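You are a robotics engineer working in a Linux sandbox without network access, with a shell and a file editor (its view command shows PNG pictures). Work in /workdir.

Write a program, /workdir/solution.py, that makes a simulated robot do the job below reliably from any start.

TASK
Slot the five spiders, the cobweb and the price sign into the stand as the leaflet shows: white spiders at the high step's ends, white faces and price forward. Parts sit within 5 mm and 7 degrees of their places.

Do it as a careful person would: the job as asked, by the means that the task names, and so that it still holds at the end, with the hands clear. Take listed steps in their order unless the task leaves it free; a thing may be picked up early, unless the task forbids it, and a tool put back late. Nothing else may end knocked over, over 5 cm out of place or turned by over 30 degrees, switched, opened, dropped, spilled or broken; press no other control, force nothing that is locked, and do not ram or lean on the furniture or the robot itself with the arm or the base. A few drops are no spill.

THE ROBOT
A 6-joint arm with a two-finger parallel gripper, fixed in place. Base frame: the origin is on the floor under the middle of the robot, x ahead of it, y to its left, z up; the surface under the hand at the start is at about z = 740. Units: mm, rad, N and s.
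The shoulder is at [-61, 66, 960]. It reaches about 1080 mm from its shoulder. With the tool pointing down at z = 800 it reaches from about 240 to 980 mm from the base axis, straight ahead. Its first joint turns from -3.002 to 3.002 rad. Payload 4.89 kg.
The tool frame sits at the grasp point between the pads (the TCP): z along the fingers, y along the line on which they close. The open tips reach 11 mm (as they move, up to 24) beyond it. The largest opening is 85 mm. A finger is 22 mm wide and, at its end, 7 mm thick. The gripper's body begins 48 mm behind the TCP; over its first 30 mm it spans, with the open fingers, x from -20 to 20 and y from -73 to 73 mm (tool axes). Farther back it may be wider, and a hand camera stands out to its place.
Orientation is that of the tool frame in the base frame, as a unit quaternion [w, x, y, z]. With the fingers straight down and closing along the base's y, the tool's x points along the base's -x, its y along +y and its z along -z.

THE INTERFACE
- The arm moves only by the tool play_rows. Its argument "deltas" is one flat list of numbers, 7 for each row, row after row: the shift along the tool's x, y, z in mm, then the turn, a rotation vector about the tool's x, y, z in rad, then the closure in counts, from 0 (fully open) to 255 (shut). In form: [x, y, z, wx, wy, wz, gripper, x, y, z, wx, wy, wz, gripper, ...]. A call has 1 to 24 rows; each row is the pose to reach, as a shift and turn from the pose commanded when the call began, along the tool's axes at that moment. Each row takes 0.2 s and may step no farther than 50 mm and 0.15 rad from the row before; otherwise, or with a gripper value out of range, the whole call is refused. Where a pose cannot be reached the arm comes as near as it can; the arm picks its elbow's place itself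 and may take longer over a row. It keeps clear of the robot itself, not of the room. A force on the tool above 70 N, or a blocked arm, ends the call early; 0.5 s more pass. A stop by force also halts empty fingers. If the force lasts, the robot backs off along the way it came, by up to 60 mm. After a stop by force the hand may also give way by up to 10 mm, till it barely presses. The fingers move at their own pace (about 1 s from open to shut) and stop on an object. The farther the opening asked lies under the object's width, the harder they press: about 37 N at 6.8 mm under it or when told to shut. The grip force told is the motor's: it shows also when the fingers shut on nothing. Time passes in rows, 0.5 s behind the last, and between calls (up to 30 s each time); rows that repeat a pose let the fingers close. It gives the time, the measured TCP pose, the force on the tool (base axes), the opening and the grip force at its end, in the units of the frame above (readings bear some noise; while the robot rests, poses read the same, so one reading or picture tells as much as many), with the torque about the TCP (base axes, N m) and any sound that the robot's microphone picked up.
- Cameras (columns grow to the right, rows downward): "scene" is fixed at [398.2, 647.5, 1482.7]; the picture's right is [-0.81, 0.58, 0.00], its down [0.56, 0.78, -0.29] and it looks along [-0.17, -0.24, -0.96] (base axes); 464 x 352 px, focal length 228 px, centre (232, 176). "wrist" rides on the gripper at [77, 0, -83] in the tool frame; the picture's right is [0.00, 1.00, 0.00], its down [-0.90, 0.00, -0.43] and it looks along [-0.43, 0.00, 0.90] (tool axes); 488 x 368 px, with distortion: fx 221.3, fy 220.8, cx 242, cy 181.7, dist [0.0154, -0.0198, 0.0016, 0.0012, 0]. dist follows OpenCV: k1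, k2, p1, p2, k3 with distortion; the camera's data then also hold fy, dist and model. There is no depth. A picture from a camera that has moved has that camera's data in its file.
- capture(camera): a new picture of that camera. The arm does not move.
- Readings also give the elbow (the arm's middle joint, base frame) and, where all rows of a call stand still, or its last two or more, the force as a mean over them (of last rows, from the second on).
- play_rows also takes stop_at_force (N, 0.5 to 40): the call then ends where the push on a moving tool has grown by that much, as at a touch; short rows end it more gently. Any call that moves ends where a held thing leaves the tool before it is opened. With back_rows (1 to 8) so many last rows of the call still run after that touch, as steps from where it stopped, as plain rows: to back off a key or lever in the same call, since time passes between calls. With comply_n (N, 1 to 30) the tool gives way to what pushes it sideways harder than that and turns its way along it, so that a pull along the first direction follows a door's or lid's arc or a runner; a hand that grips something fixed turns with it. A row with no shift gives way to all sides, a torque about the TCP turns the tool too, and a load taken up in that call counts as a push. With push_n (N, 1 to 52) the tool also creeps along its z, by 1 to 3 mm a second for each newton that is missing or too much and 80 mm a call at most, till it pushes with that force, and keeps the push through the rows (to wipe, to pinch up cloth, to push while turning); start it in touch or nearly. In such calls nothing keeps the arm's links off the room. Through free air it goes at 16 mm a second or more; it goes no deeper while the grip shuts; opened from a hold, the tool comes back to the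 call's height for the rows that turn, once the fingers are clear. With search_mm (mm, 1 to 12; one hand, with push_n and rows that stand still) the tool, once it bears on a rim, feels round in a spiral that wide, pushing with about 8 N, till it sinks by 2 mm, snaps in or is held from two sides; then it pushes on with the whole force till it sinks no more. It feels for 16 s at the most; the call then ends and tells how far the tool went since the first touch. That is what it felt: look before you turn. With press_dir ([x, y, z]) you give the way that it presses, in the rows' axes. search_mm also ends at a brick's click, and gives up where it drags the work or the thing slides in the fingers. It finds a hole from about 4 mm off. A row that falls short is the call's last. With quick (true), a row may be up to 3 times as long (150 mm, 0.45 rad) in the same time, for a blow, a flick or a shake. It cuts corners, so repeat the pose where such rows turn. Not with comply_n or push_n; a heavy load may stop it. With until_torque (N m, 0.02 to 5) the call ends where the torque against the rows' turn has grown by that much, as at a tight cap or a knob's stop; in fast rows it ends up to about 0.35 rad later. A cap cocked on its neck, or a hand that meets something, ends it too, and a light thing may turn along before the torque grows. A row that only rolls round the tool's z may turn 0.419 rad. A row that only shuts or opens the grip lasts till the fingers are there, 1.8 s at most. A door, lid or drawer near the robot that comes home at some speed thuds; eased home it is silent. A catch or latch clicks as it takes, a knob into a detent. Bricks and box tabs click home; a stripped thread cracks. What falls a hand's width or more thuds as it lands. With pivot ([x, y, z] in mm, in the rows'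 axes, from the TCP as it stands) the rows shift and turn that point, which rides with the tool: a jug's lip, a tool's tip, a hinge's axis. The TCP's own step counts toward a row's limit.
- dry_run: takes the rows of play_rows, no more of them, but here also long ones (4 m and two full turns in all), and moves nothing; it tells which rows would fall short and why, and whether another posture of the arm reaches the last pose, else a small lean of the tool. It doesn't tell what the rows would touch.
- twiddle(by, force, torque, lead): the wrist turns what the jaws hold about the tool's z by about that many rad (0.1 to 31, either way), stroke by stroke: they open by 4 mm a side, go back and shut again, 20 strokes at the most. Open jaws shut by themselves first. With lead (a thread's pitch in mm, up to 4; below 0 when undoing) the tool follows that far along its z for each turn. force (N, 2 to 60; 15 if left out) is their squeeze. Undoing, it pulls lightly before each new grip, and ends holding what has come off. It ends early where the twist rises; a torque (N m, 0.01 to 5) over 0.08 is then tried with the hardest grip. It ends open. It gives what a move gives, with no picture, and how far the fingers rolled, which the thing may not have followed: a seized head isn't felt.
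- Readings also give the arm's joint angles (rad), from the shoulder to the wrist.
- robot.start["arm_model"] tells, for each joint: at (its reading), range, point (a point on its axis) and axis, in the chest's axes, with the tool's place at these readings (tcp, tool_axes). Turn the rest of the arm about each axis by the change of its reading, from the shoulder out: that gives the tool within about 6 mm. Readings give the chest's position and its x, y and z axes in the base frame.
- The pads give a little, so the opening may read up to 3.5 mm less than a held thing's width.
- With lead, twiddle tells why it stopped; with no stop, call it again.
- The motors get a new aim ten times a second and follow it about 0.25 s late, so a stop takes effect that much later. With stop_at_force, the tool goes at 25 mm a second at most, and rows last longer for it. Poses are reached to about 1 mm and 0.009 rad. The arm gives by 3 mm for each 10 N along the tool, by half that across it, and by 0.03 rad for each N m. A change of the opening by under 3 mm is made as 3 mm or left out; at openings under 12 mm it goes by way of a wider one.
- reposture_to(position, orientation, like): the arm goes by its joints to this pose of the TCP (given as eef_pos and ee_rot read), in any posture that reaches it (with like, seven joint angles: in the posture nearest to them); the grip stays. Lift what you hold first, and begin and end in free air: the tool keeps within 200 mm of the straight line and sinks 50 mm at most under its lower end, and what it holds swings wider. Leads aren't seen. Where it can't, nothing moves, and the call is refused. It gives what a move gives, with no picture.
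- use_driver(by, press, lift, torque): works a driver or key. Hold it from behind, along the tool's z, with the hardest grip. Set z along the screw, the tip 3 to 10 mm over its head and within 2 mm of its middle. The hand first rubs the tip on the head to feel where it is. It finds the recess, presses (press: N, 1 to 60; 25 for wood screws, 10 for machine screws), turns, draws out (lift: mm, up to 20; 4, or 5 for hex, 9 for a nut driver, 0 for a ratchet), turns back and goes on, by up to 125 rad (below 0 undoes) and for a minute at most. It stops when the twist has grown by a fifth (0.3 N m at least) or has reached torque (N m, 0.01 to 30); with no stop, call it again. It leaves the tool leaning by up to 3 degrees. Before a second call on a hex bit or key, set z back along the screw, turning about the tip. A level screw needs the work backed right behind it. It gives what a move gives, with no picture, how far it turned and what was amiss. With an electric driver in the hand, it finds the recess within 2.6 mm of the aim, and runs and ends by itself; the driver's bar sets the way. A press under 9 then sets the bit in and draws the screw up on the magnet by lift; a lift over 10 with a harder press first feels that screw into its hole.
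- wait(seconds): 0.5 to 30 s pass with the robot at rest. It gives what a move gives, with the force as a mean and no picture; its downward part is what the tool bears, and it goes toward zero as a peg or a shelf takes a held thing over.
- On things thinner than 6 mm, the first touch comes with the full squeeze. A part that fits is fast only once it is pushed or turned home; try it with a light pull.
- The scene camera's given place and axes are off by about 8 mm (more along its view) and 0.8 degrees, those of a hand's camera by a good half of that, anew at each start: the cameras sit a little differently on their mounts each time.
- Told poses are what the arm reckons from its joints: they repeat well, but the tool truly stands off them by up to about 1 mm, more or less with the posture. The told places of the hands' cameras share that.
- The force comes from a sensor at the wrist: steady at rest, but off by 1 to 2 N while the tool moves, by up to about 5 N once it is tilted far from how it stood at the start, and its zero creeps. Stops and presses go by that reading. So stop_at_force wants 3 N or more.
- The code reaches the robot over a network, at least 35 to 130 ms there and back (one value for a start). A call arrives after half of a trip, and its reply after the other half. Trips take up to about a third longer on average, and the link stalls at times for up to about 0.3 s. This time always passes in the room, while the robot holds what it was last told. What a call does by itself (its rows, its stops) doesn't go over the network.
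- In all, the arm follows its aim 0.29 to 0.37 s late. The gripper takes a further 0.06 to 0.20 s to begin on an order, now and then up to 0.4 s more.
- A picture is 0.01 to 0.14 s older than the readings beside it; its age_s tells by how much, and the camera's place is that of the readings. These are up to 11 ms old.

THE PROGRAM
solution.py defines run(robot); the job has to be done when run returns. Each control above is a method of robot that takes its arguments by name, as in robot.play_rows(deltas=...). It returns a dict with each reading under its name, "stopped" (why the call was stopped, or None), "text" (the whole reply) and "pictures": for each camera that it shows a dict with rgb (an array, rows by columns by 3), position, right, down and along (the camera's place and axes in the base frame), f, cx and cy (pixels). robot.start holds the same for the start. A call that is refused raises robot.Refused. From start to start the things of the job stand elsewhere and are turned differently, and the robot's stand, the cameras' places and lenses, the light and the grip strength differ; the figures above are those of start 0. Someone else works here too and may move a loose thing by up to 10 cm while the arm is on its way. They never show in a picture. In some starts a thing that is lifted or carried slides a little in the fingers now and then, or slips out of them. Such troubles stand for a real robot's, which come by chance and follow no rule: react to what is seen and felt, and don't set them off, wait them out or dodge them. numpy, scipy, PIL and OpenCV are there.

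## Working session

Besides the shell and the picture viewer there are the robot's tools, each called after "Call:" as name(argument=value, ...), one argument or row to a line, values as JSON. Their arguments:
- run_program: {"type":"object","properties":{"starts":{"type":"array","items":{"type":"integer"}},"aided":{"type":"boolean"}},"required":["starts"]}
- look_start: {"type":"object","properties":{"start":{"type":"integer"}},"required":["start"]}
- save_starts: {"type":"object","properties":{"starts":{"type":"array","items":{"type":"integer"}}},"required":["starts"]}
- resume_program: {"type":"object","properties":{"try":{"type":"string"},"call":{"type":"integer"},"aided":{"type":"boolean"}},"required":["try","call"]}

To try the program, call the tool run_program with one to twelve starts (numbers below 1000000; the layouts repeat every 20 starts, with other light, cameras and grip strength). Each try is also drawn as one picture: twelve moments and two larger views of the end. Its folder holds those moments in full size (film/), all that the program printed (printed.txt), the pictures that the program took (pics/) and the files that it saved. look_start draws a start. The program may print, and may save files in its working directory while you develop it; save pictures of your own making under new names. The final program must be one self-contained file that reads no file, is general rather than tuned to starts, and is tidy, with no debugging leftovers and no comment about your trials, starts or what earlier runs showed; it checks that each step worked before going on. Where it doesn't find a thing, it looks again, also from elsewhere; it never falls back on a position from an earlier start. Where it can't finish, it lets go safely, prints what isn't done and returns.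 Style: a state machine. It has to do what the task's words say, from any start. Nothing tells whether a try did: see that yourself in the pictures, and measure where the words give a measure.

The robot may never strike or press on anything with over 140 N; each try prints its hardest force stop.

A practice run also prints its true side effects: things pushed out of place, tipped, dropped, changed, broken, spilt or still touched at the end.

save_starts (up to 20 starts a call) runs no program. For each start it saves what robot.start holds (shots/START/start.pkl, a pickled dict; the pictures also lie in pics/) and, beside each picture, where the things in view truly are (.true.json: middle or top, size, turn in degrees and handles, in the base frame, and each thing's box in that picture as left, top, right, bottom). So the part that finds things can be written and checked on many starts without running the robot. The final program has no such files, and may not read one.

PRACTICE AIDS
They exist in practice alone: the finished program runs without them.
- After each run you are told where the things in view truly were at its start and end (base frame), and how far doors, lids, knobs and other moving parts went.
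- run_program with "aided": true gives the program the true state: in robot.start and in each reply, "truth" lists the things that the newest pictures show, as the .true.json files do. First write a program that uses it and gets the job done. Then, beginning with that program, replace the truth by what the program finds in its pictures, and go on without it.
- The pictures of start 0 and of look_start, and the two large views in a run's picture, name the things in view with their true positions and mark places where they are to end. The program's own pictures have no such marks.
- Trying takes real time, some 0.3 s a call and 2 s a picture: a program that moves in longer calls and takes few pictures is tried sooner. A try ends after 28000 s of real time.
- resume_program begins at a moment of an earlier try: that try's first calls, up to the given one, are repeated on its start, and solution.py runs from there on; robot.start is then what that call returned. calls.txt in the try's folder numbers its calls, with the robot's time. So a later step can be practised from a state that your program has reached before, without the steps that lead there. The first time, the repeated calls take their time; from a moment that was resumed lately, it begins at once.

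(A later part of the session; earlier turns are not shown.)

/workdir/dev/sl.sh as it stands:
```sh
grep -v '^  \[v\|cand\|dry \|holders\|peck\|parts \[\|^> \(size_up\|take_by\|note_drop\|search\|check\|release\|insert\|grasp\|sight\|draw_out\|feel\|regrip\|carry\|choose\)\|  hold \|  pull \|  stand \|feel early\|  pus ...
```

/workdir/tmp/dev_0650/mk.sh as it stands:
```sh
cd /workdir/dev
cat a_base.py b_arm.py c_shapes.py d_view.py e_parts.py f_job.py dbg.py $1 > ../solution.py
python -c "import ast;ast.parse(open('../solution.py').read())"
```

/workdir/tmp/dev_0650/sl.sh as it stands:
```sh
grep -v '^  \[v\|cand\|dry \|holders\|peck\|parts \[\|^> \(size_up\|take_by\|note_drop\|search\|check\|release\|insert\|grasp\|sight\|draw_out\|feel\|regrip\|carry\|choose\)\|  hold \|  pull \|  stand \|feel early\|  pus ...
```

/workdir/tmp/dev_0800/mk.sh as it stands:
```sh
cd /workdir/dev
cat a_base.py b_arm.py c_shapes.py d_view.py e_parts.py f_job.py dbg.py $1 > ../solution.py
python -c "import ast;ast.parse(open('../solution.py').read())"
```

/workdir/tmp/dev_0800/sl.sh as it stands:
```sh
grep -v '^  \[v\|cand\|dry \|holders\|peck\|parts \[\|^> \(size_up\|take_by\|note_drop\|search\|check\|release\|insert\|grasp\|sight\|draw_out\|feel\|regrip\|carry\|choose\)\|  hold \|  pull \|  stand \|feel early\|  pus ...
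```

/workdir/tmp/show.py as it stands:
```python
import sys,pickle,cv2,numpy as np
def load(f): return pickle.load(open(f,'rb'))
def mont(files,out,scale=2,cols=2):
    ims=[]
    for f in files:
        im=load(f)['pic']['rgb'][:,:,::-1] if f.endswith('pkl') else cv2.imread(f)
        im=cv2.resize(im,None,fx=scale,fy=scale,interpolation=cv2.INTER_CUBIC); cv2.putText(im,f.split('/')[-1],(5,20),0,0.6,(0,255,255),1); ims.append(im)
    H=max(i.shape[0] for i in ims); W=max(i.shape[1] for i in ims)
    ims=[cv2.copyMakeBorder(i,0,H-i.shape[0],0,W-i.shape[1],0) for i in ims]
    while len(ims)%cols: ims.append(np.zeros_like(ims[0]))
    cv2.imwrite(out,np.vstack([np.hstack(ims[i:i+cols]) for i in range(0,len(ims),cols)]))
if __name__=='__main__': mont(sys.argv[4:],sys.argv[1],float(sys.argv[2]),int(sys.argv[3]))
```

```bash
cd /workdir; W=170 sh dev/sl.sh 056_start200 | tail -32; cat dev/st.sh
```

```text
 close 0.95 [-0.09 -0.14 0.11 -0.08 -0. 0.04] tilt [ 7.38 83.24] middle [636.78 325.53 759.51]
> pinch 5 t 773.3 call 428
 rooms [ 0. 0. 0. 0. 0. 0. 10. 10. 15.]
 lays [-7, -7, -4, -3]
 down [-0.21 0.54 -0.47 -0.43 -0.01 0.34] [ 90. 120. 0.] [ 0.3 -1. 2.1]
 pinched 67.3 26.5 [ 0.2 -0.1 2. ]
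> lay_down 5 t 801.1 call 452
 lays [-7, -7, -4, -3]
 propped [ 0.19 -0.04 -0.58 0.22 -0.33 -0.03] [-0.3 0.1 2.9] T [-1.9 1.1 -1.6] yaw 0.1 tilt 5 h 14.0
 FELL 0.98 (([124.29, 501.47, 740.18]), ([ 0.09, 89.93])) [([125.0, 502.0, 741.0], 4.0, 0)]
 close 0.98 [ 0.15 -0.46 0.1 0.02 -0.03 -0.12] tilt [ 0.12 89.91] middle [124.41 501.57 740.66]
> pinch 5 t 888.0 call 498
 rooms [ 0. 0. 1. 0. 4. 4. 11. 21. 15.]
 down [-0.15 -1.2 0.31 0.39 0.17 -0.06] [-90. -60. 0.] [ 0.1 -0.1 0.1]
 pinched 67.0 25.1 [ 0. -0.3 -0.2]
> stand_up 5 t 919.2 call 516
DROP brown spider stand_up 933.1 moved [-537.1 315.42 140.08]
 FELL 0.97 (([ 55.47, 513.94, 748.61]), ([ 7.26, 91.47])) [([56.0, 515.0, 750.0], 151.0, 7)]
 close 0.98 [ 0.25 -0.11 -0.13 -0.06 -0.01 0.08] tilt [ 7.19 91.53] middle [ 55.33 514.17 748.7 ]
> pinch 5 t 985.8 call 547
 rooms [ 13. 9. 12. 6. 10. 14. -10. 11. 10.]
 down [-0.07 -0.24 -0.95 -0.32 -0.18 -0.05] [90. 45. 0.] [-0.2 -1.7 3.8]
 pinched 67.3 25.5 [ 0.6 -1.2 4.8]
> stand_up 5 t 1006.4 call 560
 in hand False 0.81 [-0.27 -0. 0.45 0. -0.22 -0. ] T [ 0.5 -0.5 -0.3] yaw 0.0 tilt 90 h 99.0 67.3
 groove 1.14 [ 0.01 -1.25 0. 0. 0. 0.5 ]
 stood [-1.42 2.43 -7.92 2.66 -0.13 -0.23] [ 1.8 -3.3 7.5]
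 chose brown spider [ 16.24 659.79] [105. -59. 19.] [-27. 0. 56.] [180. -0. 0.] roll [-1.01 1.93 1.89]
 no load [0.6 0.01]
 seated 5 0.86 [ 0.77 0. 0.33 0.21 -0.7 0. ] True T [ 0.4 -0.8 -0.3] yaw 0.9 tilt 90 h 99.0
> finish 5 t 1118.9 call 624
END [(0, 'T [-0.7 -1.3 -0.8] yaw 0.9 tilt 90 h 165.0'), (1, 'T [-0.9 -1.8 -0.3] yaw 179.9 tilt 90 h 99.0'), (2, 'T [-0.8 -4. -0.3] yaw 0.9 tilt 90 h 99.0'), (3, 'T [-0.1 
cd /workdir; for d in runs/$1_start*; do echo == $d; grep -h 'DROP\|FELL\|SKIP\|TROUBLE\|return_to_rest\|GRASP\|!!' $d/log.txt | uniq | cut -c1-${W:-200} | head -${N:-12}; echo -n 'early: '; grep 'feel early' $d/log.txt | awk '{printf "%.0f ", $3}' | cut -c1-120; echo -n ' pull: ';  grep '  pull' $d/log.txt | awk '{printf "%.1f ", $2}';  echo picks $(grep -c '> carry' $d/log.txt) pecks $(grep -c peck $d/log.txt) placed $(grep -c released $d/log.txt) checks $(grep -c seated $d/log.txt) noroute $(grep -c 'no route' $d/log.txt); done
```

```bash
cd /workdir/dev; sed -i '/trace(.  no load/d' f_job.py; sed -i "s/seed=0/seed=1/" e_drop2.py; sh mk.sh e_drop2.py
```

```text
(no output)
```

Call:
run_program(
  starts=[211,212,213,214,215,216,217,218,219,224],
  aided=true,
)

```text
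start 211: the program ran to its end; ended at 899 s after 521 calls; force stops 0; side effects: none; picture: runs/057_start211/film.png
truly, at the start (base frame, mm): stepped display stand middle [561.0, 499.0, 772.0], turned -39.0 degrees; brown display spider middle [212.0, 619.0, 803.0], turned -28.0 degrees; brown display spider middle [742.0, 184.0, 803.0], turned -39.0 degrees; brown display spider middle [818.0, 278.0, 803.0], turned -39.0 degrees; white display spider middle [240.0, 672.0, 803.0], turned -28.0 degrees; white display spider middle [780.0, 231.0, 803.0], turned -39.0 degrees; cobweb cutout middle [267.0, 723.0, 836.0], turned -28.0 degrees; price sign middle [705.0, 138.0, 782.0], turned -39.0 degrees; spider and price board middle [761.0, 208.0, 751.0], turned -39.0 degrees
truly, at the end (base frame, mm): stepped display stand middle [561.0, 499.0, 772.0], turned -39.0 degrees; brown display spider middle [569.0, 510.0, 844.0], turned -39.0 degrees; brown display spider middle [453.0, 531.0, 799.0], turned -39.0 degrees; brown display spider middle [616.0, 401.0, 799.0], turned -39.0 degrees; white display spider middle [462.0, 596.0, 844.0], turned -39.0 degrees; white display spider middle [677.0, 424.0, 844.0], turned -39.0 degrees; cobweb cutout middle [592.0, 539.0, 877.0], turned -39.0 degrees; price sign middle [535.0, 466.0, 778.0], turned -39.0 degrees; spider and price board middle [763.0, 210.0, 751.0], turned -39.0 degrees; spider leaflet middle [774.0, 677.0, 873.0], turned -63.0 degrees; spider and cobweb board middle [226.0, 647.0, 751.0], turned -29.0 degrees
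carry: injected
lay_down: injected
carry: injected
All seven cut-outs are in their slots.

start 212: the program ran to its end; ended at 3246 s after 2010 calls; force stops 0; side effects: none; picture: runs/057_start212/film.png
truly, at the start (base frame, mm): stepped display stand middle [387.0, 426.0, 772.0], turned -172.0 degrees; brown display spider middle [151.0, 647.0, 803.0], turned -57.0 degrees; brown display spider middle [553.0, 150.0, 803.0], turned -74.0 degrees; brown display spider middle [668.0, 183.0, 803.0], turned -74.0 degrees; white display spider middle [201.0, 680.0, 803.0], turned -57.0 degrees; white display spider middle [611.0, 166.0, 803.0], turned -74.0 degrees; cobweb cutout middle [249.0, 711.0, 836.0], turned -57.0 degrees; price sign middle [495.0, 133.0, 782.0], turned -74.0 degrees; spider and price board middle [582.0, 158.0, 751.0], turned -74.0 degrees
truly, at the end (base frame, mm): stepped display stand middle [386.0, 422.0, 772.0], turned -171.0 degrees; brown display spider middle [483.0, 480.0, 799.0], turned -171.0 degrees; brown display spider middle [389.0, 408.0, 844.0], turned -171.0 degrees; brown display spider middle [293.0, 485.0, 759.0], turned -131.0 degrees; white display spider middle [252.0, 387.0, 844.0], turned -171.0 degrees; white display spider middle [525.0, 430.0, 844.0], turned -171.0 degrees; cobweb cutout middle [395.0, 369.0, 877.0], turned -171.0 degrees; price sign middle [495.0, 133.0, 782.0], turned -74.0 degrees; spider and cobweb board middle [177.0, 664.0, 751.0], turned -57.0 degrees
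carry: injected
stand_up: it slipped out of the fingers
pinch: it slipped out of the fingers
stand_up: it slipped out of the fingers
stand_up: it slipped out of the fingers
lay_down: injected
pinch: it slipped out of the fingers
stand_up: injected
stand_up: it slipped out of the fingers
lay_down: it slipped out of the fingers
stand_up: injected
lay_down: injected
search: too many tries to find what was dropped
stand_up: it slipped out of the fingers
lay_down: injected
lay_down: it slipped out of the fingers
stand_up: it slipped out of the fingers
stand_up: injected
lay_down: injected
lay_down: it slipped out of the fingers
stand_up: it slipped out of the fingers
stand_up: injected
search: too many tries to find what was dropped
Not done: no brown spider is in slot 6.
Not done: no price sign is in slot 7.

start 213: the program ran to its end; ended at 638 s after 376 calls; force stops 0; side effects: none; picture: runs/057_start213/film.png
truly, at the start (base frame, mm): stepped display stand middle [324.0, 506.0, 772.0], turned -40.0 degrees; brown display spider middle [60.0, 690.0, 803.0], turned -36.0 degrees; brown display spider middle [558.0, 220.0, 803.0], turned -52.0 degrees; brown display spider middle [653.0, 293.0, 803.0], turned -52.0 degrees; white display spider middle [96.0, 739.0, 803.0], turned -36.0 degrees; white display spider middle [605.0, 256.0, 803.0], turned -52.0 degrees; cobweb cutout middle [130.0, 785.0, 836.0], turned -36.0 degrees; price sign middle [510.0, 183.0, 782.0], turned -52.0 degrees
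truly, at the end (base frame, mm): stepped display stand middle [324.0, 506.0, 772.0], turned -40.0 degrees; brown display spider middle [333.0, 516.0, 844.0], turned -40.0 degrees; brown display spider middle [558.0, 220.0, 803.0], turned -52.0 degrees; brown display spider middle [653.0, 293.0, 803.0], turned -52.0 degrees; white display spider middle [228.0, 605.0, 844.0], turned -40.0 degrees; white display spider middle [605.0, 256.0, 803.0], turned -52.0 degrees; cobweb cutout middle [361.0, 549.0, 877.0], turned -40.0 degrees; price sign middle [510.0, 183.0, 782.0], turned -52.0 degrees; spider and cobweb board middle [78.0, 715.0, 751.0], turned -36.0 degrees; dust cap middle [18.0, 880.0, 760.0], turned -45.0 degrees; spider leaflet middle [561.0, 702.0, 873.0], turned -36.0 degrees
carry: injected
carry: injected
All seven cut-outs are in their slots.

start 214: the program ran to its end; ended at 506 s after 292 calls; force stops 0; side effects: none; picture: runs/057_start214/film.png
truly, at the start (base frame, mm): stepped display stand middle [378.0, 347.0, 772.0], turned 53.0 degrees; brown display spider middle [107.0, 618.0, 803.0], turned -55.0 degrees; brown display spider middle [518.0, 168.0, 803.0], turned -70.0 degrees; brown display spider middle [631.0, 208.0, 803.0], turned -70.0 degrees; white display spider middle [156.0, 653.0, 803.0], turned -55.0 degrees; white display spider middle [574.0, 188.0, 803.0], turned -70.0 degrees; cobweb cutout middle [203.0, 686.0, 836.0], turned -55.0 degrees; price sign middle [461.0, 148.0, 782.0], turned -70.0 degrees; spider and price board middle [546.0, 178.0, 751.0], turned -70.0 degrees; spider leaflet middle [581.0, 683.0, 873.0], turned -41.0 degrees
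truly, at the end (base frame, mm): stepped display stand middle [378.0, 347.0, 772.0], turned 53.0 degrees; brown display spider middle [107.0, 618.0, 803.0], turned -55.0 degrees; brown display spider middle [367.0, 355.0, 844.0], turned 54.0 degrees; brown display spider middle [632.0, 209.0, 803.0], turned -70.0 degrees; white display spider middle [156.0, 653.0, 803.0], turned -55.0 degrees; white display spider middle [284.0, 244.0, 844.0], turned 54.0 degrees; cobweb cutout middle [332.0, 381.0, 877.0], turned 53.0 degrees; price sign middle [462.0, 148.0, 782.0], turned -70.0 degrees; spider and price board middle [547.0, 178.0, 751.0], turned -70.0 degrees
carry: injected
carry: injected
All seven cut-outs are in their slots.

start 215: the program ran to its end; ended at 1981 s after 1183 calls; force stops 0; side effects: none; picture: runs/057_start215/film.png
truly, at the start (base frame, mm): stepped display stand middle [385.0, 470.0, 772.0], turned 12.0 degrees; brown display spider middle [161.0, 645.0, 803.0], turned -46.0 degrees; brown display spider middle [635.0, 225.0, 803.0], turned -43.0 degrees; brown display spider middle [717.0, 313.0, 803.0], turned -43.0 degrees; white display spider middle [204.0, 687.0, 803.0], turned -46.0 degrees; white display spider middle [676.0, 269.0, 803.0], turned -43.0 degrees; cobweb cutout middle [245.0, 727.0, 836.0], turned -46.0 degrees; price sign middle [594.0, 182.0, 782.0], turned -43.0 degrees; spider and price board middle [655.0, 247.0, 751.0], turned -43.0 degrees
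truly, at the end (base frame, mm): stepped display stand middle [385.0, 470.0, 772.0], turned 12.0 degrees; brown display spider middle [291.0, 408.0, 799.0], turned 12.0 degrees; brown display spider middle [383.0, 484.0, 844.0], turned 12.0 degrees; brown display spider middle [497.0, 450.0, 799.0], turned 12.0 degrees; white display spider middle [248.0, 456.0, 844.0], turned 11.0 degrees; white display spider middle [518.0, 512.0, 844.0], turned 12.0 degrees; cobweb cutout middle [374.0, 523.0, 877.0], turned 12.0 degrees; price sign middle [394.0, 429.0, 778.0], turned 12.0 degrees; spider and price board middle [660.0, 253.0, 751.0], turned -44.0 degrees; spider and cobweb board middle [184.0, 667.0, 751.0], turned -46.0 degrees
carry: it slipped out of the fingers
pinch: it slipped out of the fingers
stand_up: it slipped out of the fingers
lay_down: injected
carry: injected
lay_down: injected
lay_down: it slipped out of the fingers
stand_up: injected
stand_up: it slipped out of the fingers
carry: injected
stand_up: injected
lay_down: injected
lay_down: injected
All seven cut-outs are in their slots.

start 216: the program ran to its end; ended at 1038 s after 460 calls; force stops 0; side effects: none; picture: runs/057_start216/film.png
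truly, at the start (base frame, mm): stepped display stand middle [313.0, 383.0, 772.0], turned -36.0 degrees; brown display spider middle [52.0, 608.0, 803.0], turned -48.0 degrees; brown display spider middle [513.0, 141.0, 803.0], turned -48.0 degrees; brown display spider middle [602.0, 220.0, 803.0], turned -48.0 degrees; white display spider middle [97.0, 648.0, 803.0], turned -48.0 degrees; white display spider middle [557.0, 180.0, 803.0], turned -48.0 degrees; cobweb cutout middle [140.0, 687.0, 836.0], turned -48.0 degrees; price sign middle [468.0, 101.0, 782.0], turned -48.0 degrees; spider and cobweb board middle [75.0, 628.0, 751.0], turned -48.0 degrees; dust cap middle [-18.0, 774.0, 760.0], turned -45.0 degrees; spacer ring middle [-67.0, 824.0, 764.0], turned -45.0 degrees; focus lens middle [28.0, 820.0, 763.0], turned -45.0 degrees
truly, at the end (base frame, mm): stepped display stand middle [313.0, 383.0, 772.0], turned -36.0 degrees; brown display spider middle [52.0, 608.0, 803.0], turned -48.0 degrees; brown display spider middle [327.0, 388.0, 848.0], turned -36.0 degrees; brown display spider middle [602.0, 220.0, 803.0], turned -48.0 degrees; white display spider middle [97.0, 648.0, 803.0], turned -48.0 degrees; white display spider middle [557.0, 180.0, 803.0], turned -48.0 degrees; cobweb cutout middle [344.0, 426.0, 877.0], turned -36.0 degrees; price sign middle [468.0, 101.0, 782.0], turned -48.0 degrees; spider leaflet middle [486.0, 591.0, 873.0], turned -53.0 degrees
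search: the dropped brown spider was not found
search: the dropped brown spider was not found
Not done: no brown spider is in slot 2.
Not done: no white spider is in slot 3.
Not done: no white spider is in slot 4.
Not done: no brown spider is in slot 5.
Not done: no brown spider is in slot 6.
Not done: no price sign is in slot 7.

start 217: the program ran to its end; ended at 2236 s after 1167 calls; force stops 0; side effects: none; picture: runs/057_start217/film.png
truly, at the start (base frame, mm): stepped display stand middle [358.0, 520.0, 772.0], turned -48.0 degrees; brown display spider middle [78.0, 704.0, 803.0], turned -31.0 degrees; brown display spider middle [539.0, 240.0, 803.0], turned -47.0 degrees; brown display spider middle [627.0, 323.0, 803.0], turned -47.0 degrees; white display spider middle [108.0, 756.0, 803.0], turned -31.0 degrees; white display spider middle [583.0, 281.0, 803.0], turned -47.0 degrees; cobweb cutout middle [138.0, 805.0, 836.0], turned -31.0 degrees; price sign middle [496.0, 199.0, 782.0], turned -47.0 degrees; spider and price board middle [561.0, 261.0, 751.0], turned -47.0 degrees
truly, at the end (base frame, mm): stepped display stand middle [358.0, 520.0, 772.0], turned -48.0 degrees; brown display spider middle [368.0, 530.0, 844.0], turned -48.0 degrees; brown display spider middle [398.0, 414.0, 799.0], turned -48.0 degrees; brown display spider middle [256.0, 570.0, 799.0], turned -48.0 degrees; white display spider middle [276.0, 632.0, 844.0], turned -48.0 degrees; white display spider middle [461.0, 427.0, 844.0], turned -48.0 degrees; cobweb cutout middle [396.0, 555.0, 877.0], turned -48.0 degrees; price sign middle [327.0, 492.0, 778.0], turned -47.0 degrees; spider and price board middle [562.0, 264.0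, 751.0], turned -47.0 degrees
carry: injected
stand_up: it slipped out of the fingers
stand_up: it slipped out of the fingers
stand_up: it slipped out of the fingers
stand_up: injected
carry: injected
carry: it slipped out of the fingers
lay_down: injected
stand_up: it slipped out of the fingers
stand_up: it slipped out of the fingers
stand_up: it slipped out of the fingers
All seven cut-outs are in their slots.

start 218: the program ran to its end; ended at 718 s after 389 calls; force stops 0; side effects: none; picture: runs/057_start218/film.png
truly, at the start (base frame, mm): stepped display stand middle [380.0, 492.0, 772.0], turned 68.0 degrees; brown display spider middle [128.0, 691.0, 803.0], turned -71.0 degrees; brown display spider middle [558.0, 253.0, 803.0], turned -53.0 degrees; brown display spider middle [654.0, 325.0, 803.0], turned -53.0 degrees; white display spider middle [185.0, 710.0, 803.0], turned -71.0 degrees; white display spider middle [606.0, 289.0, 803.0], turned -53.0 degrees; cobweb cutout middle [240.0, 729.0, 836.0], turned -71.0 degrees; price sign middle [510.0, 217.0, 782.0], turned -53.0 degrees; spider and price board middle [582.0, 271.0, 751.0], turned -53.0 degrees
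truly, at the end (base frame, mm): stepped display stand middle [380.0, 492.0, 772.0], turned 68.0 degrees; brown display spider middle [367.0, 497.0, 844.0], turned 68.0 degrees; brown display spider middle [557.0, 253.0, 803.0], turned -53.0 degrees; brown display spider middle [379.0, 379.0, 799.0], turned 68.0 degrees; white display spider middle [315.0, 369.0, 844.0], turned 68.0 degrees; white display spider middle [420.0, 624.0, 844.0], turned 68.0 degrees; cobweb cutout middle [330.0, 512.0, 877.0], turned 68.0 degrees; price sign middle [509.0, 217.0, 782.0], turned -53.0 degrees; spider and price board middle [581.0, 271.0, 751.0], turned -53.0 degrees; spider leaflet middle [645.0, 725.0, 873.0], turned -43.0 degrees
carry: injected
carry: injected
All seven cut-outs are in their slots.

start 219: the program ran to its end; ended at 808 s after 464 calls; force stops 0; side effects: none; picture: runs/057_start219/film.png
truly, at the start (base frame, mm): stepped display stand middle [351.0, 427.0, 772.0], turned -7.0 degrees; brown display spider middle [118.0, 643.0, 803.0], turned -51.0 degrees; brown display spider middle [574.0, 174.0, 803.0], turned -47.0 degrees; brown display spider middle [662.0, 256.0, 803.0], turned -47.0 degrees; white display spider middle [164.0, 681.0, 803.0], turned -51.0 degrees; white display spider middle [618.0, 215.0, 803.0], turned -47.0 degrees; cobweb cutout middle [209.0, 717.0, 836.0], turned -51.0 degrees; price sign middle [530.0, 133.0, 782.0], turned -47.0 degrees; spider leaflet middle [587.0, 703.0, 873.0], turned -28.0 degrees; spider and cobweb board middle [141.0, 662.0, 751.0], turned -51.0 degrees
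truly, at the end (base frame, mm): stepped display stand middle [351.0, 427.0, 772.0], turned -7.0 degrees; brown display spider middle [241.0, 399.0, 799.0], turned -7.0 degrees; brown display spider middle [574.0, 175.0, 803.0], turned -47.0 degrees; brown display spider middle [352.0, 441.0, 844.0], turned -7.0 degrees; white display spider middle [216.0, 458.0, 844.0], turned -7.0 degrees; white display spider middle [489.0, 423.0, 844.0], turned -8.0 degrees; cobweb cutout middle [357.0, 481.0, 877.0], turned -7.0 degrees; spider and cobweb board middle [141.0, 662.0, 751.0], turned -51.0 degrees
carry: injected
lay_down: it slipped out of the fingers
carry: injected
All seven cut-outs are in their slots.

start 224: the program ran to its end; ended at 1476 s after 960 calls; force stops 0; side effects: none; picture: runs/057_start224/film.png
truly, at the start (base frame, mm): stepped display stand middle [395.0, 449.0, 772.0], turned -43.0 degrees; brown display spider middle [54.0, 630.0, 803.0], turned -46.0 degrees; brown display spider middle [532.0, 124.0, 803.0], turned -60.0 degrees; brown display spider middle [635.0, 185.0, 803.0], turned -60.0 degrees; white display spider middle [97.0, 671.0, 803.0], turned -46.0 degrees; white display spider middle [583.0, 154.0, 803.0], turned -60.0 degrees; cobweb cutout middle [139.0, 711.0, 836.0], turned -46.0 degrees; price sign middle [480.0, 93.0, 782.0], turned -60.0 degrees; spider and cobweb board middle [75.0, 650.0, 751.0], turned -46.0 degrees; dust cap middle [18.0, 810.0, 760.0], turned -45.0 degrees; spacer ring middle [-32.0, 859.0, 764.0], turned -45.0 degrees; focus lens middle [64.0, 856.0, 763.0], turned -45.0 degrees; lens parts board middle [39.0, 880.0, 751.0], turned -45.0 degrees; seal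 ring middle [14.0, 905.0, 763.0], turned -45.0 degrees
truly, at the end (base frame, mm): stepped display stand middle [395.0, 449.0, 772.0], turned -43.0 degrees; brown display spider middle [289.0, 489.0, 799.0], turned -43.0 degrees; brown display spider middle [444.0, 348.0, 799.0], turned -43.0 degrees; brown display spider middle [404.0, 459.0, 844.0], turned -43.0 degrees; white display spider middle [302.0, 553.0, 844.0], turned -43.0 degrees; white display spider middle [506.0, 367.0, 844.0], turned -43.0 degrees; cobweb cutout middle [432.0, 489.0, 877.0], turned -43.0 degrees; price sign middle [435.0, 66.0, 741.0], turned 118.0 degrees; spider and price board middle [557.0, 139.0, 751.0], turned -60.0 degrees; folded orange t-shirt middle [753.0, -3.0, 771.0], turned -44.0 degrees; folded orange t-shirt middle [757.0, 7.0, 750.0], turned -46.0 degrees; orange t-shirt middle [784.0, 345.0, 772.0], its own corners (two of the hem, then the upper outer ends) [[731.0, 285.0, 741.0], [776.0, 343.0, 741.0], [888.0, 310.0, 741.0], [691.0, 360.0, 741.0]], the middle of its top edge [859.0, 388.0, 745.0], 21% lying open
carry: injected
lay_down: it slipped out of the fingers
carry: injected
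return_to_rest: too many tries to slot the cut-out in
return_to_rest: too many tries to slot the cut-out in
Not done: no price sign is in slot 7.
```

```bash
cd /workdir/runs; grep -v "cand" 057_start216/log.txt | sed -n '/> choose 0/,$p' | cut -c1-190 | head -60
```

```text
> choose 0 t 125.8 call 76
  chose brown spider [512.   141.54] [95.   1.7 64. ] [45.  0. 32.] [ -0. -45.   0.] roll [0.86 1.34 0.72]
> sight 1 t 125.8 call 79
  [v014]
  sight 0.95 [-0.11 -0.2   0.   -0.2  -0.    0.12] T [ 1.2  0.4 -0. ] yaw 0.2 tilt 90 h 99.0
> grasp 1 t 138.5 call 84
  hold 2.9 15.8 [ 0.   -0.34  0.    0.07 -0.   -0.11] [0.58 1.09 0.6 ]
> draw_out 1 t 149.5 call 89
  pull -0.3 0.0
> carry 1 t 152.5 call 91
  [v015]
  stand [ 0.6  -0.47  0.    0.    0.   -0.04] [1, 6, 5, 3]
> feel 1 t 162.6 call 97
  [v016]
  feel early 0.2 band 0.63 tips [-0.01  0.   23.39] T [ 1.5  0.1 -0. ] yaw 0.1 tilt 90 h 99.0
> regrip 1 t 171.1 call 101
  hold 2.9 15.9 [-0.    0.04  0.    0.03  0.    0.11] [-1.5  -2.35  3.1 ]
> feel_again 1 t 177.9 call 105
  feel early -0.2 band None tips [44.45  0.   32.04] 
> feel 1 t 183.3 call 108
  feel early -0.7 band None tips [44.45  0.   31.34] 
> insert 1 t 185.8 call 109
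  peck [ 0. -0.] [ 0.19 -0.   -3.58] [-0.36 -0.02  0.9 ]
  push [ -0.09   0.13 -11.19] [ 0.96 -0.29  2.3 ]
> release 1 t 193.2 call 113
  released F [-1.78 -1.8   3.  ]
> check 1 t 197.3 call 115
  [v017]
  seated 1 0.61 [11.05  0.26  8.57  2.76 -8.82 -0.38] True T [ 9.7 -1.5  3.8] yaw 0.4 tilt 92 h 130.0
  [v018]
  seated 1 0.55 [ 9.88 -0.59 10.51  8.71  3.14 -0.11] True T [ 9.7 -1.5  3.8] yaw 0.4 tilt 92 h 130.0
  [v019]
  seated 1 0.54 [ 9.42 -0.69 11.33  7.95  2.45 -0.11] True T [ 9.7 -1.5  3.8] yaw 0.4 tilt 92 h 130.0
  [v020]
  seated 1 0.57 [ 3.35 -0.37 10.19  5.94  3.29 -0.09] True T [ 9.7 -1.5  3.8] yaw 0.4 tilt 92 h 130.0
  [v021]
  seated 1 0.5 [ 4.05 -0.63 13.73  5.76 -0.75 -0.2 ] True T [ 9.7 -1.5  3.8] yaw 0.4 tilt 92 h 130.0
  [v022]
  seated 1 0.83 [-4.09 -0.01  9.54  2.3  15.29 -0.1 ] True T [ 9.7 -1.5  3.8] yaw 0.4 tilt 92 h 130.0
> size_up 1 t 231.0 call 140
  [v023]
  [v024]
  [v025]
  close 0.49 [ 2.7   3.98 -3.49  3.93  3.68 -0.19] tilt [93.93  5.39] middle [325.09 392.01 840.  ]
> search 1 t 255.0 call 153
  [v026]
  [v027]
  [v028]
  FELL 0.57 (array([336.91, 397.67, 822.84]), array([88.55, 11.71])) [] from [320.03 394.98 844.71]
  dry  row 22, 23, 24 (row 22: the arm would meet the robot's body; short by 4.0 mm and 0.052 rad; no clear p [213. 342. 963.]
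  dry  row 21, 22, 23, 24 (row 21: the arm would meet the robot's body; short by 6.0 mm and 0.07 rad; no clea [213. 342. 963.]
  dry  row 16, 17, 18, 19, 20, 21, 22, 23, 24 (row 16: the arm would meet the robot's body; short by 5.0 mm a [213. 342. 963.]
  dry  row 19, 20, 21, 22, 23, 24 (row 19: the arm would meet the robot's body; short by 4.0 mm and 0.052 rad [213. 342. 963.]
  dry  row 19, 20, 21, 22, 23, 24 (row 19: the arm would meet the robot's body; short by 10.0 mm and 0.087 ra [213. 342. 963.]
  dry  row 14, 15, 16, 17, 18, 19, 20, 21, 22, 23, 24 (row 14: the arm would meet the robot's body; short by  [213. 342. 963.]
  dry  row 23, 24 (row 23: the arm would meet the robot's body; short by 10.0 mm and 0.07 rad; no clear postu [213. 342. 963.]
  dry  row 18, 19, 20, 21, 22, 23, 24 (row 18: the arm would meet the robot's body; short by 4.0 mm and 0.052 [213. 342. 963.]
  [v029]
  [v030]
  [v031]
```

```bash
cd /workdir/runs; grep -v "cand" 057_start224/log.txt | sed -n '/chose price/,$p' | grep -v "^  \[v\|holders\|lays" | cut -c1-170 | head -90
```

```text
  chose price sign [480.83  93.46] [  0. -59.  19.] [ 0.  0. 47.] [-0. -0.  0.] roll [0.96 1.42 1.42]
> sight 6 t 837.9 call 490
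  sight 0.94 [-0.15 -0.97 -0.01 -1.83  0.   -0.59] T [ 0.1 -0.9  0.4] yaw 1.1 tilt 90 h 57.0
> grasp 6 t 844.2 call 494
  hold 2.9 21.9 [ 0.   -0.4   0.    0.06 -0.   -0.05] [0.13 0.62 0.  ]
> draw_out 6 t 856.0 call 499
  pull -0.5 -0.02
> carry 6 t 858.8 call 501
DROP price sign carry 867.0 moved [-23.73  53.37 144.72]
> note_drop 6 t 867.0 call 506
  parts []
> search 6 t 873.9 call 510
  FELL 0.85 (array([535.41,  68.18, 774.84]), array([88.11,  3.13])) [] from [456.37 146.84 772.63]
> size_up 6 t 895.9 call 523
  close 0.85 [-1.25  1.77  0.96  2.76  1.93  1.18] tilt [90.83  1.  ] middle [535.52  68.7  775.73]
> take_by_faces 6 t 939.8 call 537
  by faces 42 [-0. -0.  0.]
  hold 2.9 21.6 [-0.    0.25  0.    0.03  0.    0.01] [ 0.34  0.36 -0.21]
> draw_out 6 t 957.4 call 545
  pull -0.6 -0.02
> carry 6 t 960.3 call 547
  stand [-0.13  0.18  0.    0.    0.    0.01] [6]
> feel 6 t 972.9 call 553
  feel early -5.5 band -4.23 tips [-0.55  0.    8.97] T [-0.6  0.4  0.4] yaw 179.7 tilt 89 h 58.0
> regrip 6 t 982.7 call 557
  hold 2.9 21.1 [ 0.    0.15  0.    0.02 -0.   -0.02] [ 0.37  0.48 -0.9 ]
> feel_again 6 t 988.2 call 561
  feel early -0.1 band -0.12 tips [-0.38  0.   29.17] T [ 4.1 -0.2  0.4] yaw 179.7 tilt 90 h 58.0
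> regrip 6 t 991.3 call 564
  hold 2.9 21.7 [-0.    0.51  0.   -0.13  0.   -0.02] [ 0.31  0.7  -0.8 ]
> feel_again 6 t 996.8 call 568
  feel early 0.1 band 0.7 tips [-0.4   0.   47.27] T [ 4.2 -0.1  0.4] yaw 179.7 tilt 90 h 58.0
> insert 6 t 999.7 call 571
  peck [0. 0.] [ 0.32 -0.09 -0.2 ] [-0.5  -0.05  0.5 ]
  peck [-0.8  0.2] [-0.43  0.8  -0.1 ] [ 0.27 -0.29  0.2 ]
  peck [-1.  -0.4] [-1.32 -0.35 -0.  ] [-0.08 -0.21  0.6 ]
  peck [1.4 0.4] [2.1  0.42 0.  ] [ 0.27 -0.29  0.7 ]
  peck [ 0.6 -0.8] [ 0.31 -0.37 -0.1 ] [ 0.28 -0.01  0.6 ]
  peck [0.6 1.6] [ 0.46  1.56 -0.1 ] [-0.12  0.43  0.3 ]
  peck [ 1.2 -1. ] [ 1.5  -0.41 -0.2 ] [-0.22 -0.2   0.5 ]
  peck [-0.2 -1.6] [-0.44 -1.11 -0.1 ] [-0.36 -0.06  0.2 ]
> return_to_rest 6 t 1034.8 call 601
> regrip 6 t 1039.0 call 604
  hold 2.9 21.8 [ 0.    0.16  0.    0.02 -0.   -0.02] [ 0.44  0.41 -0.1 ]
> feel_again 6 t 1044.5 call 608
  feel early 0.1 band -0.75 tips [ 0.11  0.   29.57] T [3.1 0.2 0.4] yaw 179.7 tilt 90 h 58.0
> regrip 6 t 1047.2 call 611
  hold 2.9 22.5 [-0.   -0.3   0.   -0.13  0.   -0.02] [ 0.23  0.49 -0.6 ]
> feel_again 6 t 1052.6 call 615
  feel early 0.3 band 0.81 tips [-0.16  0.   47.47] T [3.8 0.5 0.4] yaw 179.7 tilt 90 h 58.0
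> insert 6 t 1055.2 call 618
  peck [0. 0.] [-0.63  0.37  0.1 ] [0.21 0.06 0.3 ]
  peck [0.8 0. ] [1.29 0.51 0.  ] [ 0.12 -0.43  0.2 ]
  peck [ 0.2 -0.4] [ 0.19 -0.37 -0.1 ] [-0.13  0.29  0.3 ]
  peck [-1.2 -0.4] [-1.71 -0.08  0.  ] [-0.15 -0.14  0.7 ]
  peck [ 1. -1.] [ 1.17 -1.68 -0.1 ] [-0.12  0.57  0.5 ]
  peck [0.  1.4] [-0.57  0.93 -0.1 ] [-0.34  0.23  0.8 ]
  peck [-0.6 -1.2] [-0.39 -0.63 -0.1 ] [0.07 0.07 0.1 ]
  peck [1.8 0. ] [ 1.64  0.42 -0.2 ] [0.36 0.06 0.4 ]
> return_to_rest 6 t 1091.4 call 649
> regrip 6 t 1095.9 call 652
  hold 2.9 22.1 [ 0.    0.44  0.   -0.04 -0.    0.09] [0.29 0.27 0.2 ]
> feel_again 6 t 1101.5 call 656
  feel early -0.2 band -0.68 tips [ 0.14  0.   28.87] T [2.2 0.  0.4] yaw 179.7 tilt 90 h 58.0
> regrip 6 t 1104.3 call 659
  hold 2.9 22.3 [ 0.   -0.07  0.   -0.04 -0.    0.09] [ 0.36  0.06 -0.5 ]
> feel_again 6 t 1109.8 call 663
  feel early -0.2 band 0.19 tips [-0.24  0.   46.67] T [3.3 0.3 0.4] yaw 179.8 tilt 90 h 58.0
> insert 6 t 1112.8 call 666
  peck [0. 0.] [0.21 0.42 0.2 ] [0.08 0.21 0.4 ]
  peck [-0.4 -0.2] [-0.31 -0.19  0.2 ] [ 0.76 -0.53  0.1 ]
  peck [ 1.4 -0.2] [2.1  0.56 0.  ] [-0.29 -0.27  0.5 ]
  peck [-1.4  0.4] [-1.7  1.1  0.4] [0.08 0.35 0.3 ]
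  peck [ 0.8 -0.8] [ 0.99 -0.46 -0.1 ] [0.36 0.06 0.1 ]
  peck [-1.  -0.6] [-0.75 -0.23  0.1 ] [0.29 0.13 0.5 ]
  peck [0.2 1.6] [0.53 1.77 0.1 ] [-0.29 -0.13  0.7 ]
  peck [-0.2 -1.6] [-0.54 -2.08  0.2 ] [-0.23 -0.34 -0.1 ]
> return_to_rest 6 t 1150.6 call 700
> regrip 6 t 1155.0 call 703
  hold 2.9 22.1 [-0.   -0.13  0.    0.07  0.    0.09] [0.51 0.33 0.5 ]
> feel_again 6 t 1160.3 call 707
  feel early -0.2 band -0.61 tips [-0.18  0.   28.67] T [3.  0.2 0.4] yaw 179.8 tilt 90 h 58.0
> regrip 6 t 1163.3 call 710
  hold 2.9 22.0 [-0.   -0.07  0.    0.17  0.    0.09] [ 0.44  0.27 -0.6 ]
> feel_again 6 t 1168.8 call 714
  feel early 0.1 band 0.6 tips [ 0.01  0.   47.07] T [2.8 0.2 0.4] yaw 179.8 tilt 90 h 58.0
> insert 6 t 1171.8 call 717
  peck [0. 0.] [-0.18 -0.1   0.1 ] [-0.07  0.07  0.3 ]
  peck [1.  0.2] [ 1.13  0.06 -0.2 ] [-0.29 -0.13  0.4 ]
  peck [-0.8  0.6] [-1.37  0.63 -0.  ] [-0.15 -0.28  0.7 ]
```

```bash
cd /workdir/runs; grep -n "v0" 057_start224/log.txt | sed -n '1,200p' | awk -F: '{print $1,$2}' | tr '\n' ' ' | cut -c1-10 >/dev/null; V=$(sed -n '/DROP price/,/by faces/p' 057_start224/log.txt | grep -o 'v0[0-9]*' | tail -3 | sed 's/^/057_start224\//;s/$/.pkl/'); echo $V; python /workdir/tmp/show.py /workdir/tmp/a.png 1.35 3 057_start216/v017.pkl 057_start216/v022.pkl 057_start216/v023.pkl $V
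cat > /tmp/q.py <<'E'
import re,glob
rows=[]
for f in sorted(glob.glob('*/log.txt')):
    if int(f[:3])<36: continue
    slot=None;hold=None;L=open(f).read().split('\n')
    for i,l in enumerate(L):
        if l.startswith('> '): st,slot=l.split()[1:3]
        if l.startswith('  hold '): hold=float(l.split()[2])
        if l.startswith('  chose'): tilt=re.findall(r'\[([^\]]*)\]',l)[-2].split()[1]
        if l.startswith('  push') and st=='insert' and slot=='1':
            a,b=[[float(x) for x in s.split()] for s in re.findall(r'\[([^\]]*)\]',l)]
            p=[[float(x) for x in s.split()] for s in re.findall(r'\[([^\]]*)\]',L[i-1])]
            seat=next((x for x in L[i:i+9] if x.startswith('  seated')),'')
            rows.append((hold,f[:13],tilt,p[1][2],p[2][2],a[2],b[2],seat[10:60]))
for r in sorted(rows)[:45]: print(*r)
import numpy as np
print(len(rows), np.percentile([r[5] for r in rows],[0,5,50,95]), np.percentile([r[6] for r in rows],[0,5,50,95]))
E
python /tmp/q.py
```

```text
057_start224/v067.pkl 057_start224/v068.pkl 057_start224/v069.pkl
15.8 038_start76/l -45. -3.37 -0.1 -9.98 5.7  0.85 [-0.3   0.    1.44 -0.19 -0.63  0.  ] True T
15.9 057_start216/ -45. -3.58 0.9 -11.19 2.3  0.61 [11.05  0.26  8.57  2.76 -8.82 -0.38] True T
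16.3 045_start1002 -45. -4.1 -0.6 -10.04 2.7  0.88 [-1.81  0.    1.49 -0.19  0.69 -0.  ] True 
16.5 053_start1033 -45. -1.53 -0.4 -6.12 0.9  0.87 [-0.16 -0.    1.5   0.11 -0.04 -0.  ] True 
16.9 038_start73/l -45. -3.55 -0.2 -11.15 2.9  0.85 [-1.37  0.    1.33 -0.08  0.15 -0.  ] True T
16.9 038_start73/l -45. -2.24 0.3 -5.47 1.0  0.85 [-1.37  0.    1.33 -0.08  0.15 -0.  ] True T
16.9 053_start1033 -45. -2.51 1.2 -9.87 1.3  0.88 [-1.87  0.    5.32 -0.17  7.61 -0.02] True 
17.0 038_start74/l -60. -0.85 -0.2 -10.18 3.1  0.5 [-5.93 -0.03  5.57  1.74  5.24 -0.02] True T 
17.1 054_start207/ -60. -3.9 -0.1 -9.98 2.9  0.89 [-0.15  0.    1.1   0.    0.14  0.  ] True T
17.2 057_start212/ -60. -2.01 0.1 -10.01 3.3  0.91 [-1.57  0.    0.57 -0.31  0.52 -0.  ] True T
17.4 053_start1031 -45. -3.92 0.7 -9.78 5.4  0.88 [ 0.45  0.    1.65 -0.08 -0.03 -0.  ] True 
17.5 038_start63/l -60. -3.93 1.3 -10.44 4.2  0.88 [-1.25  0.    1.99 -0.13  0.6   0.  ] True T
17.5 050_start1013 -45. -4.16 0.8 -10.06 5.1  0.87 [-1.78  0.    1.81  0.07  0.57 -0.  ] True 
17.5 050_start1021 -45. -4.13 0.2 -10.46 5.9  0.93 [ 0.36  0.    0.44  0.08 -0.11 -0.  ] True 
17.8 050_start1020 -45. -3.76 -0.1 -9.82 6.0  0.9 [ 0.59  0.    0.9  -0.21 -0.85 -0.  ] True 
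18.4 041_start130/ -60. -1.62 0.3 -9.56 0.9  0.92 [ 0.76 -0.    1.03  0.16 -0.32 -0.  ] True T
18.6 039_start84/l -45. -1.54 -0.6 -8.77 0.5  0.55 [ 7.48 -0.05  2.5  -5.95 -1.42  0.01] True T
18.8 050_start1022 -45. -4.41 0.7 -10.19 3.5  0.88 [-1.77  0.    1.77 -0.17  0.88 -0.  ] True 
19.0 045_start1006 -45. -3.43 0.4 -9.82 4.6  0.9 [-0.51  0.    1.16 -0.14 -0.41 -0.  ] True 
19.5 050_start1017 -45. -2.27 0.4 -9.74 4.0  0.82 [ 0.12  0.   -0.54 -0.07 -0.33 -0.  ] True 
19.6 038_start62/l -45. -4.25 0.7 -9.79 3.0  0.83 [-0.75  0.   -0.13 -0.16  0.13  0.  ] True T
19.7 053_start1024 -45. -3.96 0.7 -9.78 4.1  0.9 [-1.01  0.    0.78 -0.31  0.14  0.  ] True 
20.3 057_start217/ -45. -3.71 1.2 -10.83 3.9  0.88 [ 0.27 -0.    3.5  -0.42  6.62 -0.01] True T
20.3 057_start217/ -45. -0.89 0.5 -4.94 0.5  0.88 [ 0.27 -0.    3.5  -0.42  6.62 -0.01] True T
20.5 057_start217/ -45. -3.88 0.0 -9.91 4.9  0.89 [ 0.02  0.    0.47 -0.08  0.27  0.  ] True T
20.7 057_start217/ -45. -3.27 0.2 -10.08 3.2  0.87 [-0.99  0.    4.73  0.41  7.09 -0.02] True T
20.7 057_start217/ -45. -2.15 -0.3 -5.01 0.0  0.87 [-0.99  0.    4.73  0.41  7.09 -0.02] True T
22.2 039_start86/l -45. -1.58 0.9 -10.06 3.4  0.85 [-0.1   0.    1.45 -0.16 -0.51  0.  ] True T
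22.2 041_start120/ -45. -4.5 0.4 -9.93 3.4  0.92 [ 0.58  0.    0.32 -0.1  -0.61 -0.  ] True T
22.3 055_start208/ -60. -1.87 0.3 -9.83 4.8  0.87 [ 0.96  0.    1.07  0.12 -0.32 -0.  ] True T
22.5 038_start60/l -45. -0.69 -0.6 -1.45 1.1  0.9 [-1.51  0.    0.06  0.26  0.28  0.  ] True T 
22.5 038_start60/l -45. -0.55 0.1 -9.92 5.3  0.9 [-1.51  0.    0.06  0.26  0.28  0.  ] True T 
22.5 050_start1015 -60. -4.04 0.3 -10.17 3.1  0.9 [ 0.23  0.    1.1  -0.12 -0.01 -0.  ] True 
22.7 040_start104/ -45. -4.0 0.5 -9.9 4.5  0.85 [-0.84  0.01  1.16 -0.37 -0.12  0.  ] True T
23.6 040_start106/ -45. -1.95 0.0 -9.83 3.3  0.87 [-1.38  0.    0.85 -0.35  0.68  0.  ] True T
24.4 039_start80/l -45. -2.46 -0.3 -9.93 2.0  0.88 [ 0.35  0.    1.74 -0.18  0.3   0.  ] True T
24.4 045_start1011 -45. -0.84 1.3 -10.26 4.0  0.89 [ 0.05 -0.    1.02  0.05  0.43  0.  ] True 
24.4 054_start205/ -45. -4.47 0.8 -9.98 3.7  0.91 [ 0.66  0.    0.35  0.1  -0.76 -0.  ] True T
24.4 057_start211/ -45. -3.82 0.4 -9.83 4.8  0.87 [-0.42 -0.    1.48  0.05  0.83  0.  ] True T
24.5 038_start67/l -60. -3.88 -0.1 -10.17 5.3  0.92 [ 0.22 -0.    1.26  0.08 -0.06 -0.  ] True T
24.5 053_start1032 -60. -2.2 -0.4 -10.07 4.7  0.9 [ 0.2   0.    0.51 -0.35 -0.13  0.  ] True 
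24.5 053_start1032 -60. -1.49 0.2 -1.8 0.7  0.9 [ 0.2   0.    0.51 -0.35 -0.13  0.  ] True 
24.9 045_start1007 -60. -1.89 0.0 -9.85 5.6  0.91 [ 0.24 -0.    1.05  0.04  0.21 -0.  ] True 
24.9 053_start1035 -60. -3.75 0.5 -9.78 5.9  0.87 [ 0.21  0.    1.49 -0.17 -0.63 -0.  ] True 
25.2 054_start200/ -45. -1.63 -0.5 -10.04 3.4  0.9 [0.29 0.   0.75 0.09 0.72 0.  ] True T [ 0.2 
87 [-11.19  -10.425  -9.94   -4.961] [0.   0.73 4.   5.9 ]
```

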